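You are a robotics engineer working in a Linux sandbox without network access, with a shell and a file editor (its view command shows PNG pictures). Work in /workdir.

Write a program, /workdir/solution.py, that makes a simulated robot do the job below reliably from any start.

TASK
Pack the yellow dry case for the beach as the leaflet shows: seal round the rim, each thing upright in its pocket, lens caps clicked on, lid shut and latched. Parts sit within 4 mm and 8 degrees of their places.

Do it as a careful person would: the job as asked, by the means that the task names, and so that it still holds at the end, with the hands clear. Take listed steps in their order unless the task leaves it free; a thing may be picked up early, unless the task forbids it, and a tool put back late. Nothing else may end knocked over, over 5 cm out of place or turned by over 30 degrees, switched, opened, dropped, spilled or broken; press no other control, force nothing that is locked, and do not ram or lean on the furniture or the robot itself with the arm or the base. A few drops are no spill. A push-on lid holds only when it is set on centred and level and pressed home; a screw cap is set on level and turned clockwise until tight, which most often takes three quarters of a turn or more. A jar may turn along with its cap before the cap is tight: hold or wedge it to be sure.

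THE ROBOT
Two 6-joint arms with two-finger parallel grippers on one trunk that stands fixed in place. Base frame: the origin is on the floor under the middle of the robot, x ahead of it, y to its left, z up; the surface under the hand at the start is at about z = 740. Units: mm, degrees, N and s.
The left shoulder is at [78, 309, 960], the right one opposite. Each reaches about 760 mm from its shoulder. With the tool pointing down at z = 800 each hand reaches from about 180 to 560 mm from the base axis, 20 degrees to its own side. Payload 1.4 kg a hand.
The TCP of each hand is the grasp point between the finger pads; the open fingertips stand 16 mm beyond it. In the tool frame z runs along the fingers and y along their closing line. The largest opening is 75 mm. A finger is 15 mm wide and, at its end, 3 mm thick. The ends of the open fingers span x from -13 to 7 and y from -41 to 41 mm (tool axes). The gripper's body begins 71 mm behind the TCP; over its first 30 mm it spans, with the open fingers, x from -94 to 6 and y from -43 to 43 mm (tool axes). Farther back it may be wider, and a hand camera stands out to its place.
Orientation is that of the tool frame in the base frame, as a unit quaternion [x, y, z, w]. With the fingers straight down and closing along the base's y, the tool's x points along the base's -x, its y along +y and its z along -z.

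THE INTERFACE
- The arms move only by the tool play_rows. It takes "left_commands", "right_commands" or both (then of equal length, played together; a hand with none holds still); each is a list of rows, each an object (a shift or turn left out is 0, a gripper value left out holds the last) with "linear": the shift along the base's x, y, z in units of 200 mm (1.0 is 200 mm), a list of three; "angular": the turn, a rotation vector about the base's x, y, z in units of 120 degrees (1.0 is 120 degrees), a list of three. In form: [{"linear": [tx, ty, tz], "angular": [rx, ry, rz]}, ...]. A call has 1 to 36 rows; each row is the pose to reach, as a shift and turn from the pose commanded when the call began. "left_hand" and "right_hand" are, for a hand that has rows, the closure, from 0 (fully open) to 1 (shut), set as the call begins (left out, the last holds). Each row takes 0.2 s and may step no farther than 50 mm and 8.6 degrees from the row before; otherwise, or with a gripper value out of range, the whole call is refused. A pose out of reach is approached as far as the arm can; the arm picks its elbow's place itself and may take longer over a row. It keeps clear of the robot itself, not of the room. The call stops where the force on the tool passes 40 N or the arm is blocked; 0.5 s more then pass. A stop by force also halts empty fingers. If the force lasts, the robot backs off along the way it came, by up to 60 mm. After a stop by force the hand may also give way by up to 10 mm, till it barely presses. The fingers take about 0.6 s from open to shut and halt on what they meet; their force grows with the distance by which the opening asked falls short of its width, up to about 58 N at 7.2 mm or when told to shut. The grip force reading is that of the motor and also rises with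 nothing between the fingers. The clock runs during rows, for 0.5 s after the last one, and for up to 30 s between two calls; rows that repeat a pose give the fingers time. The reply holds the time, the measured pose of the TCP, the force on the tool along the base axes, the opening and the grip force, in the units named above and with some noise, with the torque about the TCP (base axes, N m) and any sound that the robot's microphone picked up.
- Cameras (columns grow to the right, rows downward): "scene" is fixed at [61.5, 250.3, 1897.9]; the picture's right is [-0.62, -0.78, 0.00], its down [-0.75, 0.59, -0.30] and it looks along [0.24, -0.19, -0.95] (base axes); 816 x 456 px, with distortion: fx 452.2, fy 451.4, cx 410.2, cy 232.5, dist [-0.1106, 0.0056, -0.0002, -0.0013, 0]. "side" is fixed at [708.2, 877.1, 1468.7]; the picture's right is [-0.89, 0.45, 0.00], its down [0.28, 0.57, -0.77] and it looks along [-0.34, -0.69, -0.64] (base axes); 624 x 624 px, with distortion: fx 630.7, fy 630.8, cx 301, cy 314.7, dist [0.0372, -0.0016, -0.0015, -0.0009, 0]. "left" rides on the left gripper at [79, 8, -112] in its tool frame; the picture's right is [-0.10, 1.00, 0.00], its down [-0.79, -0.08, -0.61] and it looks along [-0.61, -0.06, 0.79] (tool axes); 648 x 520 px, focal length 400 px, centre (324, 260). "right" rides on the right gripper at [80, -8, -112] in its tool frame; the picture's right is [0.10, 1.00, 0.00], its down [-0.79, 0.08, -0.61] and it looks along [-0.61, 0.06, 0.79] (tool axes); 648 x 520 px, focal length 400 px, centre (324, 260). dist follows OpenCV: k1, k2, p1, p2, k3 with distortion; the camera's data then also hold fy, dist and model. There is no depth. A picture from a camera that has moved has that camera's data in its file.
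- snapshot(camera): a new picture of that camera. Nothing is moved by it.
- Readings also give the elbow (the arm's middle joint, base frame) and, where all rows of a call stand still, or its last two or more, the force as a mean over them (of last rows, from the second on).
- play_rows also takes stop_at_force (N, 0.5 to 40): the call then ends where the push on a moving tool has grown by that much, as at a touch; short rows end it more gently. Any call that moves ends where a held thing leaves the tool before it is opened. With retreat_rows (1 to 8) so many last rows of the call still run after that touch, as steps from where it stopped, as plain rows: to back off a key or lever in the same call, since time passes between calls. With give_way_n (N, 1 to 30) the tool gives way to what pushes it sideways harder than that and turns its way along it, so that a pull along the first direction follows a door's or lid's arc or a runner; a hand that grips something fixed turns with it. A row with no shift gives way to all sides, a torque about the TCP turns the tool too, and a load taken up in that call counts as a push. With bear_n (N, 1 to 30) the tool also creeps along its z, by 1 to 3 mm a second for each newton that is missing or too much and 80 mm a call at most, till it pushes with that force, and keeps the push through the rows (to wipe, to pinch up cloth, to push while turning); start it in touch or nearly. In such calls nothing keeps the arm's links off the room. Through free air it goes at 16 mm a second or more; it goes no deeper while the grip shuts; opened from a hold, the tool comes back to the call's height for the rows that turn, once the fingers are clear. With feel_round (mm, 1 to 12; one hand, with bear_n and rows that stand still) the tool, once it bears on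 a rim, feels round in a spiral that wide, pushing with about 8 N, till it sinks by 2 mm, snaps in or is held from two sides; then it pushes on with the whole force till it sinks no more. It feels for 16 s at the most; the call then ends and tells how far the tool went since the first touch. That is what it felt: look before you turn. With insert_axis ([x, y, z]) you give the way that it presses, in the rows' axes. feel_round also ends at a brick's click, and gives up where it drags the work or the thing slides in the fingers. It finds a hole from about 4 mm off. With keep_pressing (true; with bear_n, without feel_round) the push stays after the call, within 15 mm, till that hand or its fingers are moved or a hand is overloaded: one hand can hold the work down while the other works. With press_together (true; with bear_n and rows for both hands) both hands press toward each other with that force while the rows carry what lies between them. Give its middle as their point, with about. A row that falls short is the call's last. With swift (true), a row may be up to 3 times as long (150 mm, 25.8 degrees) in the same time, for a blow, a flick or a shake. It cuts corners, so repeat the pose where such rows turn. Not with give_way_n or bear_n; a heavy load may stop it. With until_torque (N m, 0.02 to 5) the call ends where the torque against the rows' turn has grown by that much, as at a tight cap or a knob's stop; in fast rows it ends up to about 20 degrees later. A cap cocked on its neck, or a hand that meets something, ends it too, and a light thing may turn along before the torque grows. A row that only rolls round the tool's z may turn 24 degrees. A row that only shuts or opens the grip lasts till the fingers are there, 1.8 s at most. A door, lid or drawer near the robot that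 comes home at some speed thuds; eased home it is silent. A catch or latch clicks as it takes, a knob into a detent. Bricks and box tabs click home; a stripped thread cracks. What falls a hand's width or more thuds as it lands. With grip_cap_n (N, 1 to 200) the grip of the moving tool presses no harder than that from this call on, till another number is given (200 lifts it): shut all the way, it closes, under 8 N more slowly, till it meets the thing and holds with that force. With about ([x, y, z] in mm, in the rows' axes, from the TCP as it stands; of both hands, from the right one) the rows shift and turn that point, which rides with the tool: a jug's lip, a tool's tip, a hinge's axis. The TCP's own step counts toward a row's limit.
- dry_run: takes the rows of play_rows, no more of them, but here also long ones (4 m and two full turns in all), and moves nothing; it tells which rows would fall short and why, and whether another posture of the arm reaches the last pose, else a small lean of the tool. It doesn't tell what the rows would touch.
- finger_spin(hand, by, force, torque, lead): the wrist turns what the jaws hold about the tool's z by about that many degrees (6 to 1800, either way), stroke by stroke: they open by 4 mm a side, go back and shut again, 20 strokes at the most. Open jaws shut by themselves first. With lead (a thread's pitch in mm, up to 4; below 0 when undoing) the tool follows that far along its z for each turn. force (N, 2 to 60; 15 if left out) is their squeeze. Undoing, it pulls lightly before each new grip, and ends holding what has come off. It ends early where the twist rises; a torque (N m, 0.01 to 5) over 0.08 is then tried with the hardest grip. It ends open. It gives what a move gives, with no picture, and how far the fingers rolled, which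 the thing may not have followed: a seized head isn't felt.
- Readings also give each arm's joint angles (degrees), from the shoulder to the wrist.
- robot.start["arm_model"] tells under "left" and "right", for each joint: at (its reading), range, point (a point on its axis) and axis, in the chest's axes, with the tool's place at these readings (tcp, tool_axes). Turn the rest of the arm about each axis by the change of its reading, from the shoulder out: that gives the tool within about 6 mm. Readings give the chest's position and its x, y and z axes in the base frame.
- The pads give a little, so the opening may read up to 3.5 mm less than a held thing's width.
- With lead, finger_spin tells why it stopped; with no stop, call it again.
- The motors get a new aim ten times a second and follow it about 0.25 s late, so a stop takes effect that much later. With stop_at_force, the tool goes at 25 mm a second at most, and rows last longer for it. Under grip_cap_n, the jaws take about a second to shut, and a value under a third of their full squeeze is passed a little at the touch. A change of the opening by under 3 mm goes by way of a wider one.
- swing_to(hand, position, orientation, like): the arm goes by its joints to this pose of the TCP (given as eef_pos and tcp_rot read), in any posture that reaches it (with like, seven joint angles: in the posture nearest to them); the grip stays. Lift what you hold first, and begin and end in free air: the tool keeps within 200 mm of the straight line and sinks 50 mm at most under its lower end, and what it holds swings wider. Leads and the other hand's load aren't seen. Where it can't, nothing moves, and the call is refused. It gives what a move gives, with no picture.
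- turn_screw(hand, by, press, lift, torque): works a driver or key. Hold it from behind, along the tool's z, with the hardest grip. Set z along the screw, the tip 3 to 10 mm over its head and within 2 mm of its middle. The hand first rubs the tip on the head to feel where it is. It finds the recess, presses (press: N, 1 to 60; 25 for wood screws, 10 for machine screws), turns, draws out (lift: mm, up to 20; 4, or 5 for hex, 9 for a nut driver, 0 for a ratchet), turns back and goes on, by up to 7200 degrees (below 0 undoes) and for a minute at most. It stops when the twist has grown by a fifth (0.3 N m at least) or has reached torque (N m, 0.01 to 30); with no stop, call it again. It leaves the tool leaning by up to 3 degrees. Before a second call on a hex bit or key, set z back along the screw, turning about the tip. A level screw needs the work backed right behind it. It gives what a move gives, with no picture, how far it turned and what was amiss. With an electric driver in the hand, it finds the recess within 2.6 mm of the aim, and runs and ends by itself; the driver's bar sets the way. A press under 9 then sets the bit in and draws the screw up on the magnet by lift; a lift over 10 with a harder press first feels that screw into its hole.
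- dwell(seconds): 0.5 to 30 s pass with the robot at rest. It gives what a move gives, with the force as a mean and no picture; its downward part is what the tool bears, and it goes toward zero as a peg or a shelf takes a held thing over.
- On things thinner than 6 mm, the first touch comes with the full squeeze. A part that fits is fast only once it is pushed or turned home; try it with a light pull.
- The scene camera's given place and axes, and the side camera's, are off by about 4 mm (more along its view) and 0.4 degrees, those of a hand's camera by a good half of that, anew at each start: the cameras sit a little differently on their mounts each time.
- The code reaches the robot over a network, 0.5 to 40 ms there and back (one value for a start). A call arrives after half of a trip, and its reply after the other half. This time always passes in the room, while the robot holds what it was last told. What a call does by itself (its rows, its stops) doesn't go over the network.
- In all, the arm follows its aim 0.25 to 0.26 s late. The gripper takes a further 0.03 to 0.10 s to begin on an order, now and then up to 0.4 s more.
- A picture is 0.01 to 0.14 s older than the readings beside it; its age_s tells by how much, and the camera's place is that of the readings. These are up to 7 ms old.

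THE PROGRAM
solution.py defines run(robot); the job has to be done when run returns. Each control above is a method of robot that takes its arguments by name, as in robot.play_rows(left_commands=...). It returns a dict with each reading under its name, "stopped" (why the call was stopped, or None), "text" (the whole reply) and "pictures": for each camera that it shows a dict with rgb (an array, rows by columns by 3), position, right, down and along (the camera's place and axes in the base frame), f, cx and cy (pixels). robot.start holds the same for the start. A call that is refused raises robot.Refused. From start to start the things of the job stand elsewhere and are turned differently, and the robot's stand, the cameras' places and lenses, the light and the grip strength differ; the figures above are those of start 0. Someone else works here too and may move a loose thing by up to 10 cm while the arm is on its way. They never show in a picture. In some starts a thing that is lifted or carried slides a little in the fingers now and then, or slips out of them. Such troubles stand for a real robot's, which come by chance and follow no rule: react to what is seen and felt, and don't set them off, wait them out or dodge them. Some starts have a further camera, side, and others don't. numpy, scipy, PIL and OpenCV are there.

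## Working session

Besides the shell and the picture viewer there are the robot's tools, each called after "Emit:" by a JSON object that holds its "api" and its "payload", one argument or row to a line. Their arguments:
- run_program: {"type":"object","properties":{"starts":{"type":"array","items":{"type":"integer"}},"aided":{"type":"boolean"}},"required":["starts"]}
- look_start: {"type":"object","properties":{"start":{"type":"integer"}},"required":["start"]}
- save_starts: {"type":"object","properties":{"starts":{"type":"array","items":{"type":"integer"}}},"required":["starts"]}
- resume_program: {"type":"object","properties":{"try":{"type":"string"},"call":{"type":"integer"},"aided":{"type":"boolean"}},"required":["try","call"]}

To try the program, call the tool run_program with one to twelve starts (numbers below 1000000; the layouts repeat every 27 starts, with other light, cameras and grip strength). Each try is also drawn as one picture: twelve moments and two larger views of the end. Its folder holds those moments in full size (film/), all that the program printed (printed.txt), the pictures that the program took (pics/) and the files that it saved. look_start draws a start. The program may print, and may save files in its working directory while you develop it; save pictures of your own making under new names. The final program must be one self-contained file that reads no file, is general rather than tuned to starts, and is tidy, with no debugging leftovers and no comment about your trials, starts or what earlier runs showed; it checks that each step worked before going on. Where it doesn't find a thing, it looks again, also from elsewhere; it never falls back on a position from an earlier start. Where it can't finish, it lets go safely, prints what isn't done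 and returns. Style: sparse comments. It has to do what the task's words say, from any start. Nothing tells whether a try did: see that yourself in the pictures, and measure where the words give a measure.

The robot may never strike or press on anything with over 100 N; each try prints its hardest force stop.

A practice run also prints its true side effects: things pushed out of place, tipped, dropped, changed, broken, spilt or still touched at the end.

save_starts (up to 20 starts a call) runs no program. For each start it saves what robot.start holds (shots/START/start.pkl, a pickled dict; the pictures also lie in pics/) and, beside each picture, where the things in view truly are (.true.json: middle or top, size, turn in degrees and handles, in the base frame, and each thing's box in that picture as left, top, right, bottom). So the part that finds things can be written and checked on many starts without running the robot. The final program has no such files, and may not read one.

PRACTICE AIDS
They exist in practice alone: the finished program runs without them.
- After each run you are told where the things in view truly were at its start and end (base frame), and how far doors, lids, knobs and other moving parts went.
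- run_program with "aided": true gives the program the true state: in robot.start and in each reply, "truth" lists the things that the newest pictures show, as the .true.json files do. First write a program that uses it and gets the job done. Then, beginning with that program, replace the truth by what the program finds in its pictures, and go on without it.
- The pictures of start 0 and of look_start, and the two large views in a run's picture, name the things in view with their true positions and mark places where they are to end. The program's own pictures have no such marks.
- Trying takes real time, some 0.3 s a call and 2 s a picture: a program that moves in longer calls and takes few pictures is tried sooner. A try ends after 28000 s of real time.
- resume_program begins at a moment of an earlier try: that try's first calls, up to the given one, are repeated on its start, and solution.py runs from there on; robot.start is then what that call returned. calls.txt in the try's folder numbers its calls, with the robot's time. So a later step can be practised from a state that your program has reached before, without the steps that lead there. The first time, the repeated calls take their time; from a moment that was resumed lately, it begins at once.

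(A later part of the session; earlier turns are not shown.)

View /workdir/pics/m.png

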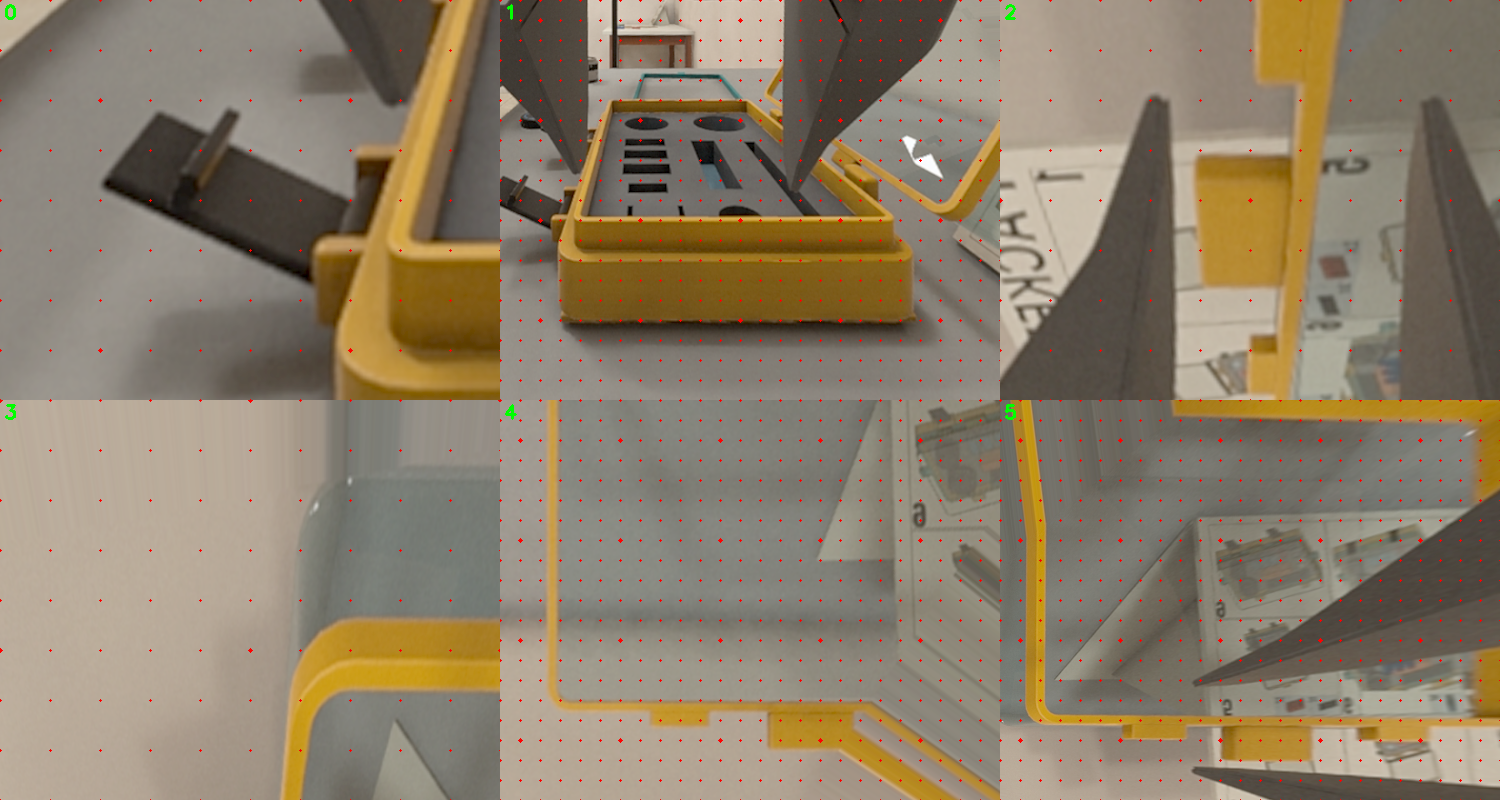

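```bash
cd /workdir && ls . src dev runs && wc -l src/*.py && cat src/a_geom.py src/b_shapes.py
```

```text
.:
armerr.py
case.pkl
dev
feas.py
fitcase.py
lib.py
lsd.py
m.py
mont.py
pics
pm.py
runs
shots
solution.py
src
start0
t.py

dev:
e1.py
e2.py
kin0.py
mv0.py
rec.py
vis0.py

runs:
003_start0
004_start0
005_start0
006_start0
007_start0

src:
a_geom.py
b_shapes.py
c_plan.py
d_vision.py
e_arm.py
  134 src/a_geom.py
  111 src/b_shapes.py
  143 src/c_plan.py
  410 src/d_vision.py
  114 src/e_arm.py
  912 total
"""Packs the dry case in the leaflet's order, shuts the lid and latches it.

The scene camera finds the things roughly. The hand cameras fit edge models of the
case and of each thing; the case also serves as the target that calibrates the arms.
Lengths are in mm, angles in degrees, poses are 4 x 4 matrices.
"""
import itertools

import cv2
import numpy as np
from numpy.linalg import inv, norm
from scipy.sparse.csgraph import dijkstra
from scipy.spatial import ConvexHull
from scipy.spatial.transform import Rotation

RAD = np.pi / 180
HANDS = ("left", "right")
TABLE_Z = 740.0


# ---------------------------------------------------------------- geometry

def rot(axis, angle):
    """Rotation about axis 0, 1 or 2; the angle may be an array."""
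    a = np.asarray(angle, float) * RAD
    i, j = (axis + 1) % 3, (axis + 2) % 3
    T = np.zeros(a.shape + (4, 4))
    T[..., axis, axis] = T[..., 3, 3] = 1
    T[..., i, i] = T[..., j, j] = np.cos(a)
    T[..., j, i], T[..., i, j] = np.sin(a), -np.sin(a)
    return T


def shift(x=0.0, y=0.0, z=0.0):
    T = np.eye(4)
    T[:3, 3] = x, y, z
    return T


def flat(x, y, yaw=0.0, z=TABLE_Z):
    return shift(x, y, z) @ rot(2, yaw)


def tool(point, yaw, tilt=0.0, roll=0.0):
    """Fingers down, the camera looking along yaw, the tips leant that way by tilt."""
    return shift(*point) @ rot(2, yaw) @ rot(0, roll) @ rot(1, 180 - tilt)


def exp6(v):
    T = shift(*v[:3])
    T[:3, :3] = cv2.Rodrigues(np.array(v[3:], float) * RAD)[0]
    return T


def log6(T):
    return np.r_[T[:3, 3], Rotation.from_matrix(T[:3, :3]).as_rotvec() / RAD]


def gap(A, B):
    """Shift and turn from A to B, in base axes."""
    return np.r_[B[:3, 3] - A[:3, 3], log6(B @ inv(A))[3:]]


def nudged(T, v):
    N = exp6(v) @ T
    N[:3, 3] = T[:3, 3] + v[:3]
    return N


def apply(T, P):
    return np.asarray(P, float) @ T[:3, :3].T + T[:3, 3]


def yaw_of(T):
    return np.arctan2(T[1, 0], T[0, 0]) / RAD


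def lean_of(T):
    return np.arccos(np.clip(T[2, 2], -1, 1)) / RAD


def wrap(angle, period=360):
    return (angle + period / 2) % period - period / 2


# ---------------------------------------------------------------- kinematics

SIGN = {"left": -1, "right": 1}
UPPER_ARM, FOREARM, WRIST_LINK, SHOULDER_OUT, ELBOW_KINK = 264.0, 252.24, 73.8, 20.0, 13.76
WRIST = np.array([-44.0, 0.0, -166.5])
JOINT_LOW = np.array([-100, -60, 14, -88, -88, -118.0])
JOINT_HIGH = np.array([100, 115, 172, 88, 88, 118.0])


def shoulder(hand):
    return np.array([60.0, -300.0 * SIGN[hand], 960.0])


def links(hand, q):
    """Frames at the shoulder, elbow, forearm's end, wrist and TCP."""
    q = np.asarray(q, float)
    top = shift(*shoulder(hand)) @ rot(2, q[..., 0]) @ shift(SHOULDER_OUT) @ rot(1, q[..., 1])
    elbow = top @ shift(z=UPPER_ARM) @ rot(1, q[..., 2] - ELBOW_KINK)
    fore = elbow @ shift(z=FOREARM) @ rot(1, q[..., 3] + ELBOW_KINK)
    wrist = fore @ shift(z=WRIST_LINK)
    return top, elbow, fore, wrist, wrist @ rot(0, -q[..., 4]) @ rot(2, q[..., 5]) @ shift(*-WRIST)


def fk(hand, q):
    return links(hand, q)[-1]


def ik(hand, T):
    """Joint angles for poses of the TCP; out of reach, the elbow comes out below its range."""
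    x, z = T[..., :3, 0], T[..., :3, 2]
    w = T[..., :3, 3] + T[..., :3, :3] @ WRIST - shoulder(hand)
    az = np.arctan2(w[..., 1], w[..., 0])
    c, s = np.cos(az), np.sin(az)
    pitch = np.arctan2(z[..., 0] * c + z[..., 1] * s, z[..., 2]) % (2 * np.pi)
    side = np.arcsin(np.clip(z[..., 1] * c - z[..., 0] * s, -1, 1))
    r = np.hypot(w[..., 0], w[..., 1]) - SHOULDER_OUT - WRIST_LINK * np.sin(pitch)
    h = w[..., 2] - WRIST_LINK * np.cos(pitch)
    bend = (r * r + h * h - UPPER_ARM ** 2 - FOREARM ** 2) / (2 * UPPER_ARM * FOREARM)
    e = np.arccos(np.clip(bend, -1, 1)) - np.maximum(bend - 1, 0)
    lean = np.arctan2(r, h) - np.arctan2(FOREARM * np.sin(e), UPPER_ARM + FOREARM * np.cos(e))
    e = e + ELBOW_KINK * RAD
    x0 = np.stack([np.cos(pitch) * c, np.cos(pitch) * s, -np.sin(pitch)], -1)
    spin = np.arctan2((np.cross(x0, x) * z).sum(-1), (x0 * x).sum(-1))
    return np.stack([az, lean, e, pitch - lean - e, side, spin], -1) / RAD


def slack(q):
    """Distance of the nearest joint from the end of its range; a nearly straight elbow counts less."""
    return np.minimum((q - JOINT_LOW) * [1, 1, 0.4, 1, 1, 1], JOINT_HIGH - q).min(-1)


# ---------------------------------------------------------------- the things

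# Colours are red, green and blue as fractions of the table's grey.
GREY, FOAM, BLACK = (1, 1, 1), (0.62, 0.63, 0.65), (0.2, 0.19, 0.19)
YELLOW, TEAL, BLUE = (1.38, 0.9, 0.14), (0.22, 0.74, 0.76), (0.55, 0.9, 1.25)
WHITE, WOOD, PAPER = (1.55, 1.52, 1.46), (1.17, 0.87, 0.55), (1.38, 1.36, 1.22)
POCKET_DARK, POCKET_FLOOR = (0.25, 0.27, 0.3), (0.45, 0.65, 0.78)


def block(a, b, z0, z1, r=0.0, at=(0, 0)):
    """Corner points of a box with half sides a and b, its edges rounded by r."""
    fan = np.array([d for d in itertools.product((0, 1), repeat=3) if any(d)]
                   + list(itertools.permutations((0, 0.414, 1)))) if r else np.ones((1, 3))
    corner = np.array([a, b, (z1 - z0) / 2]) - r + r * fan / norm(fan, axis=1)[:, None]
    return np.vstack([corner * s for s in itertools.product((-1, 1), repeat=3)]) + [*at, (z0 + z1) / 2]


def rings(*profile, at=(0, 0)):
    a = np.arange(60) * 6 * RAD
    return np.vstack([np.c_[at[0] + r * np.cos(a), at[1] + r * np.sin(a), z + 0 * a] for r, z in profile])


UP, FRONT = (0, 0, 1), (0, -1, 0)


class Shape:
    """Convex parts (points, colour, the side they are seen from) in painting order."""

    def __init__(self, size, parts, turn=180):
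        self.size = np.array(size, float)
        self.parts = [(p[0], np.array(p[1], float), p[2] if len(p) > 2 else None) for p in parts]
        self.turn = turn
        self.is_round = turn == 0
        self.height = self.size[2]


def lens_shape(r, height, colour, band):
    barrel, neck = height - 7, r - 4.5
    return Shape((2 * r, 2 * r, height), [
        (rings((r - 0.5, 0), (r - 0.5, barrel - 22)), band),
        (rings((r - 0.5, barrel - 16), (r - 0.5, barrel - 1.5), (r - 2, barrel)), colour),
        (rings((neck, barrel), (neck, height)), BLACK)], 0)


def cap_shape(r, ring, colour):
    return Shape((2 * r, 2 * r, 13), [
        (rings((r - 0.2, 0), (r - 0.2, 11.5), (r - 1.4, 12.7)), BLACK),
        (rings((ring[1], 12.8)), colour, UP), (rings((ring[0], 12.8)), BLACK, UP)], 0)


SEAL_BARS = ([(3, 88, (x, 0)) for x in (-133, 133)] + [(131, 3, (0, y)) for y in (-90, 90)]
             + [(11, 8, (x, 0)) for x in (-146, 146)])

SHAPES = {
    "seal": Shape((314, 186, 12), [(block(a, b, 0, 12, 1.2, at), TEAL) for a, b, at in SEAL_BARS]),
    "wide lens": lens_shape(27.5, 54, (1.0, 0.88, 0.8), (0.58, 0.54, 0.5)),
    "macro lens": lens_shape(23.5, 62, (0.27, 0.26, 0.25), (0.27, 0.26, 0.25)),
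    "large cap": cap_shape(27.5, (19.5, 22.5), WHITE),
    "small cap": cap_shape(23.5, (15.5, 18.5), BLUE),
    "power bank": Shape((94, 21, 58), [(block(47, 10.5, 0, 58, 3), (1.25, 0.47, 0.2))]),
    "phone": Shape((132, 9, 66), [(block(66, 4.5, 0, 66, 3), (0.5, 0.72, 0.8)),
                                  (block(63, 0, 3, 63, at=(0, -4.5)), (0.2, 0.16, 0.12), FRONT)], 360),
    "battery": Shape((18, 36, 52), [(block(9, 18, 0, 44, 1.5), (0.55, 0.56, 0.58)),
                                    (block(9, 18, 42, 52, 1.5), BLUE)]),
    "canister": Shape((24, 24, 47), [(rings((11.6, 0), (11.6, 46)), (1.2, 1.16, 1.08)),
                                     (rings((12, 45), (11.3, 46.5)), WHITE)], 0),
    "card reader": Shape((13, 26, 46), [(block(6.5, 13, 0, 46, 2.5), (1.1, 0.3, 0.28))]),
    "card": Shape((24, 2.2, 32), [(block(12, 1.1, 0, 32, 0.5), (0.3, 0.38, 0.66)),
                                  (block(10, 0, 9, 29.5, at=(0, -1.1)), (1.2, 1.17, 1.1), FRONT)], 360),
}

LIP, LIP_OUTER, BODY = (125, 82), (129, 86), (137, 94)
LIP_Z, FOAM_Z, LEDGE_Z, FLOOR_Z = 45.0, 29.8, 29.0, 6.0
HINGE, LID_OPEN = (0, 101, 48), 122
LATCH_X, LATCH_Y, LATCH_Z, LATCH_OPEN = 68, -100.5, 22, 65
STAND_Z, STAND_FLOOR_Z = 18, 6
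STAND_SLOTS = [("phone", 0, 25), ("card", -40, -25), ("card", 40, -25)]

# In the leaflet's order: what goes where in the case, and the height of its foot.
PLACES = [("wide lens", -84, 39, FLOOR_Z), ("macro lens", -84, -41, FLOOR_Z),
          ("large cap", -84, 39, FLOOR_Z + 47), ("small cap", -84, -41, FLOOR_Z + 55),
          ("power bank", 16, 11, FLOOR_Z), ("phone", 38, 55, FLOOR_Z),
          ("battery", -27, -44, FLOOR_Z), ("battery", 2, -44, FLOOR_Z), ("battery", 31, -44, FLOOR_Z),
          ("canister", 98, 11, FLOOR_Z), ("card reader", 62, -44, FLOOR_Z),
          ("card", 98, -24, 16.0), ("card", 98, -56, 16.0)]
POCKETS = [place for place in PLACES if "cap" not in place[0]]


def lid_frame(angle):
    return shift(*HINGE) @ rot(0, -angle) @ inv(shift(*HINGE))


def latch_frame(side, angle):
    return shift(side * LATCH_X, LATCH_Y, LATCH_Z) @ rot(0, angle)


CASE = Shape((274, 188, LIP_Z), [
    *[(apply(lid_frame(LID_OPEN), block(a, b, 41, 47, at=at)), YELLOW) for a, b, at in SEAL_BARS[:4]],
    *[(apply(latch_frame(side, LATCH_OPEN), block(15, 2, 0, 50)), BLACK) for side in (-1, 1)],
    (block(*BODY, 0, LEDGE_Z), YELLOW), (block(*LIP_OUTER, LEDGE_Z, LIP_Z), YELLOW),
    (block(LIP[0] - 2, LIP[1] - 2, 38, 38), (0.48, 0.5, 0.54))], 360)
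STAND = Shape((160, 90, STAND_Z), [
    (block(80, 45, 0, STAND_Z, 2), WOOD), (block(66, 4.5, STAND_Z, 70, at=(0, 25)), (0.35, 0.4, 0.4)),
    (block(66, 4.5, 70, 72, at=(0, 25)), (0.5, 0.72, 0.8))], 360)
LEAFLET_LEAN = rot(0, -20)
LEAFLET = Shape((420, 200, 0), [
    (apply(LEAFLET_LEAN, block(210, 0, 0, 285)), PAPER),
    *[(apply(LEAFLET_LEAN, block(a, 0, z - 24, z + 24, at=(x, 0))), (0.8, 0.74, 0.64))
      for x in (-153, -51, 51, 153) for a, z in ((40, 40), (40 if x > -100 else 18, 120), (18, 205))]], 360)
```

```bash
cd /workdir && cat src/c_plan.py src/e_arm.py
```

```text
# ---------------------------------------------------------------- clearance

# Sections of a finger: z, the x of its slanted edge, its thickness.
FINGER = np.array([(16, -4, 2.5), (-7, -22, 6), (-32, -46, 14), (-45, -68, 19), (-50, -92, 21), (-66, -92, 22)])


def finger_points():
    points = []
    for z in (16, 10, 3, -5, -14, -23, -32, -41, -50, -64):
        edge, thick = (np.interp(-z, -FINGER[:, 0], FINGER[:, k]) for k in (1, 2))
        for x in np.linspace(edge, 6, int((6 - edge) / (9 if z > -20 else 18)) + 2):
            points.append((x, thick, z, 0))
            if -60 < z < 0:
                points.append((x, 0, z, 0))
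    return np.array(points, float)


FINGER_BALLS = finger_points()
BODY_BALLS = np.array([(x, y, -76, 13) for x in (-82, -57, -31, -6) for y in (-36, -12, 12, 36)]
                      + [(-44, 0, z, 27) for z in (-105, -135, -165)] + [(-76, 0, -98, 18)]
                      + [(x, 0, -119, 9) for x in (0, 20, 40, 60)] + [(88, y, -121, 21) for y in (-8, 8)], float)


def arm_balls(hand, q, opening):
    """Balls (x, y, z, radius) that cover the arm, for each row of joint angles."""
    top, elbow, fore, wrist, tcp = links(hand, np.atleast_2d(q))
    finger = FINGER_BALLS + [0, opening / 2, 0, 0]
    groups = ((tcp, np.vstack([finger, finger * [1, -1, 1, 1], BODY_BALLS])),
              (wrist, np.array([(-45, 0, 0, 36), (-65, 0, 0, 38.0)])),
              (fore, np.array([(0, 0, 0, 45.0)])),
              (elbow, np.array([(0, 0, z, 45.0) for z in (0, 50, 100, 150, 200)])),
              (top, np.array([(0, 0, z, 38.0) for z in (0, 50, 100, 150, 200)])))
    return np.concatenate([moved_balls(T, B) for T, B in groups], 1)


def moved_balls(T, B):
    out = np.empty((len(T), len(B), 4))
    out[..., :3] = B[:, :3] @ T[:, :3, :3].transpose(0, 2, 1) + T[:, None, :3, 3]
    out[..., 3] = B[:, 3]
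    return out


class Solid:
    """A box, or a cylinder about its z, between two corners in the frame T."""

    def __init__(self, T, low, high, is_round=False, margin=0.0):
        low, high = np.array(low, float), np.array(high, float)
        self.T = T @ shift(*(low + high) / 2)
        self.half, self.is_round, self.margin = (high - low) / 2, is_round, margin

    def distance(self, P):
        d = abs((P - self.T[:3, 3]) @ self.T[:3, :3])
        if self.is_round:
            d[..., 0], d[..., 1] = np.hypot(d[..., 0], d[..., 1]), 0
        d -= self.half
        inside = np.minimum(np.maximum(np.maximum(d[..., 0], d[..., 1]), d[..., 2]), 0)
        d = np.maximum(d, 0)
        return np.sqrt(np.einsum("...i,...i", d, d)) + inside - self.margin


def clearance(balls, solids, enough=25.0):
    """Least distance between each set of balls and the solids, capped at enough."""
    least = np.full(len(balls), enough)
    if not len(balls):
        return least
    low = (balls[..., :3] - balls[..., 3:]).min(1) - enough
    high = (balls[..., :3] + balls[..., 3:]).max(1) + enough
    for solid in solids:
        extent = abs(solid.T[:3, :3]) @ solid.half + solid.margin
        near = ((solid.T[:3, 3] + extent > low) & (solid.T[:3, 3] - extent < high)).all(1)
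        if near.any():
            B = balls[near]
            least[near] = np.minimum(least[near], (solid.distance(B[..., :3]) - B[..., 3]).min(1))
    return least


def arm_clearance(hand, q, opening, solids, load=None):
    """Clearance of the arm, and of the balls that it carries, from the solids and from itself."""
    q = np.atleast_2d(q)
    balls = arm_balls(hand, q, opening)
    camera, upper = balls[:, -14, None], balls[:, -5:]
    own = (norm(camera[..., :3] - upper[..., :3], axis=2) - camera[..., 3] - upper[..., 3]).min(1)
    if load is not None:
        balls = np.concatenate([moved_balls(fk(hand, q), load), balls], 1)
    column = Solid(shift(*shoulder(hand)), (-55, -55, -110), (55, 55, 45), True)
    return np.minimum.reduce([clearance(balls, solids), clearance(balls[:, :-10], [column]), own])


def arm_solids(hand, q):
    top, elbow, fore, wrist, tcp = links(hand, q)
    return [Solid(top, (-40, -40, -60), (40, 40, 300), margin=8), Solid(elbow, (-50, -40, -45), (50, 40, 295), margin=8),
            Solid(wrist, (-95, -38, -75), (30, 38, 35), margin=8), Solid(tcp, (-75, -30, -190), (-15, 30, -80), margin=8),
            Solid(tcp, (-95, -62, -110), (8, 62, -45), margin=8), Solid(tcp, (-45, -52, -45), (8, 52, 16), margin=8),
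            Solid(tcp, (-20, -25, -140), (108, 25, -100), margin=8)]


def joint_steps(hand, a, b, length, turn=7.0):
    """Joint angles from a to b, so dense that the TCP moves at most so far between two."""
    T = fk(hand, np.linspace(a, b, 9))
    steps = np.array([gap(A, B) for A, B in zip(T, T[1:])])
    n = 8.4 * max(norm(steps[:, :3], axis=1).max() / length, norm(steps[:, 3:], axis=1).max() / turn)
    return np.linspace(a, b, int(max(n, abs(b - a).max() / 10)) + 2)


def route(hand, start, goal, free):
    """Corners of a clear way in joint space, from a lazily checked road map; free(q) gives clearances."""
    ends = np.array([start, goal])
    end_room, end_place = free(ends), fk(hand, ends)[:, :3, 3]

    def clear(q):
        away = norm(fk(hand, q)[:, None, :3, 3] - end_place, axis=2)
        return free(q) >= np.minimum(14, (end_room - 2 + 0.06 * away).min(1))

    if clear(joint_steps(hand, start, goal, 10, 4)).all():
        return ends
    rng = np.random.default_rng(0)
    for count, wide in ((80, 1.0), (250, 2.0)):
        nodes = start + rng.uniform(-0.25, 1.25, (count, 1)).clip(0, 1) * (goal - start)
        change = (rng.normal(size=(count, 6)) * [6, 8, 12, 10, 6, 14] - [0, 14, 0, 0, 0, 0])
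        change *= wide * rng.uniform(0.15, 1.3, (count, 1))
        change[:, 3] -= 0.7 * (change[:, 1] + change[:, 2])
        nodes = np.clip(nodes + change, JOINT_LOW + [4, 4, 12, 4, 4, 4], JOINT_HIGH - 4)
        nodes = np.vstack([ends, nodes[clear(nodes)]])
        cost = norm((nodes[:, None] - nodes) * [2, 2, 1.5, 1, 1, 0.6], axis=2) + 5
        checked = set()
        while len(checked) < 3 * count:
            before = dijkstra(cost, indices=1, return_predecessors=True)[1]
            if before[0] < 0:
                break
            way = [0]
            while way[-1] != 1:
                way.append(before[way[-1]])
            for a, b in zip(way, way[1:]):
                if (a, b) not in checked:
                    checked.add((a, b))
                    if not clear(joint_steps(hand, nodes[a], nodes[b], 10, 4)).all():
                        cost[a, b] = cost[b, a] = 0
                        break
            else:
                return nodes[way]
    return None


# ---------------------------------------------------------------- moving

class Setback(Exception):
    """A step did not work out."""


def sag_torques(hand, q):
    """Rough gravity torques (N m) on the three pitch joints."""
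    top, elbow, fore, wrist, tcp = links(hand, q)
    masses = [(1.3, elbow[:3, 3]), (0.9, fore[:3, 3]), (0.4, apply(wrist, (-50, 0, 0))), (0.9, apply(tcp, (-44, 0, -115)))]
    out = np.array([np.cos(q[0] * RAD), np.sin(q[0] * RAD), 0])
    return np.array([sum(0.00981 * m * (p - T[:3, 3]) @ out for m, p in masses[i:])
                     for i, T in enumerate((top, elbow, fore))])


class Arm:
    """One arm. Poses going in and out are true ones; the calibrated joint errors are allowed for here."""

    def __init__(self, robot, hand, state):
        self.robot, self.hand, self.state = robot, hand, state
        self.mount = nominal_mount(hand)
        self.errors = np.array([0, 0.3, 0.3, 0, 0, 0, 0.02, 0.1, 0.2])
        self.command = self.read
        self.asked = self.opening

    @property
    def read(self):
        T = shift(*self.state[self.hand + "_eef_pos"])
        T[:3, :3] = Rotation.from_quat(self.state[self.hand + "_tcp_rot"]).as_matrix()
        return T

    @property
    def opening(self):
        return self.state[self.hand + "_grip_width"]

    @property
    def force(self):
        return np.array(self.state[self.hand + "_wrist_force"])

    @property
    def pose(self):
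        return self.true(self.read)

    def bias(self, q, errors):
        return errors[:6] + np.r_[0, errors[6:] * sag_torques(self.hand, q), 0, 0]

    def true(self, read, errors=None):
        q = ik(self.hand, read)
        return fk(self.hand, q + self.bias(q, self.errors if errors is None else errors))

    def motor_angles(self, q):
        return q - self.bias(q - self.bias(q, self.errors), self.errors)

    def aim(self, T):
        return fk(self.hand, np.clip(self.motor_angles(ik(self.hand, T)), JOINT_LOW + 0.5, JOINT_HIGH - 0.5))

    def slack(self, T):
        q = ik(self.hand, T)
        usual = self.errors[:6] + np.r_[0, self.errors[6:] * [10, 5.7, 0.4], 0, 0]
        return np.minimum(slack(q - usual), (q[..., 2] - JOINT_LOW[2]) * 0.4)

    def play(self, aims, opening=None, **options):
        """Runs through commanded poses; gives why the robot stopped, if it did."""
        if opening is not None:
            self.asked = float(np.clip(opening, 0, 75))
            options[self.hand + "_hand"] = 1 - self.asked / 75
        for first in range(0, len(aims), 36):
            part = aims[first:first + 36]
            steps = [gap(self.command, T) for T in part]
            rows = [{"linear": (s[:3] / 200).tolist(), "angular": (s[3:] / 120).tolist()} for s in steps]
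            reply = self.robot.play_rows(**{self.hand + "_commands": rows}, **options)
            self.state.update(reply)
            self.command = part[-1]
            if reply["stopped"] or "out of reach" in reply["text"]:
                self.command = self.read
                return reply["stopped"] or "out of reach"
        return None

    def line(self, aim, pace, hold=1):
        step = gap(self.command, aim)
        n = int(max(norm(step[:3]) / pace, norm(step[3:]) / min(pace, 6))) + 1
        return [nudged(self.command, step * k / n) for k in range(1, n + 1)] + [aim] * hold

    def move(self, T, pace=15, opening=None, hold=1, **options):
        """Straight to a pose, at so many mm a row."""
        return self.play(self.line(self.aim(T), pace, hold), opening, **options)

    def grip(self, opening, rows=4, **options):
        return self.play([self.command] * rows, opening, **options)

    def travel(self, T, solids, opening=None, load=None, pace=40):
        width = self.opening if opening is None else max(opening, self.opening)
        way = route(self.hand, ik(self.hand, self.true(self.command)), ik(self.hand, T),
                    lambda q: arm_clearance(self.hand, q, width, solids, load))
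        if way is None:
            raise Setback("no clear way for the %s arm" % self.hand)
        aims = [fk(self.hand, self.motor_angles(q)) for a, b in zip(way, way[1:])
                for q in [*joint_steps(self.hand, a, b, pace)[1:], b]]
        stopped = self.play(aims, opening)
        if stopped:
            raise Setback("the %s arm was stopped on its way: %s" % (self.hand, stopped))

    def look(self):
        picture = self.robot.snapshot(camera=self.hand)["pictures"][self.hand]
        return self.view_of(picture)

    def view_of(self, picture):
        read = camera_pose(picture) @ inv(nominal_mount(self.hand))
        read[:3, 3] = self.read[:3, 3]
        view = View(picture, self.true(read) @ self.mount, self.mount, self.opening)
        view.read = read
        return view
```

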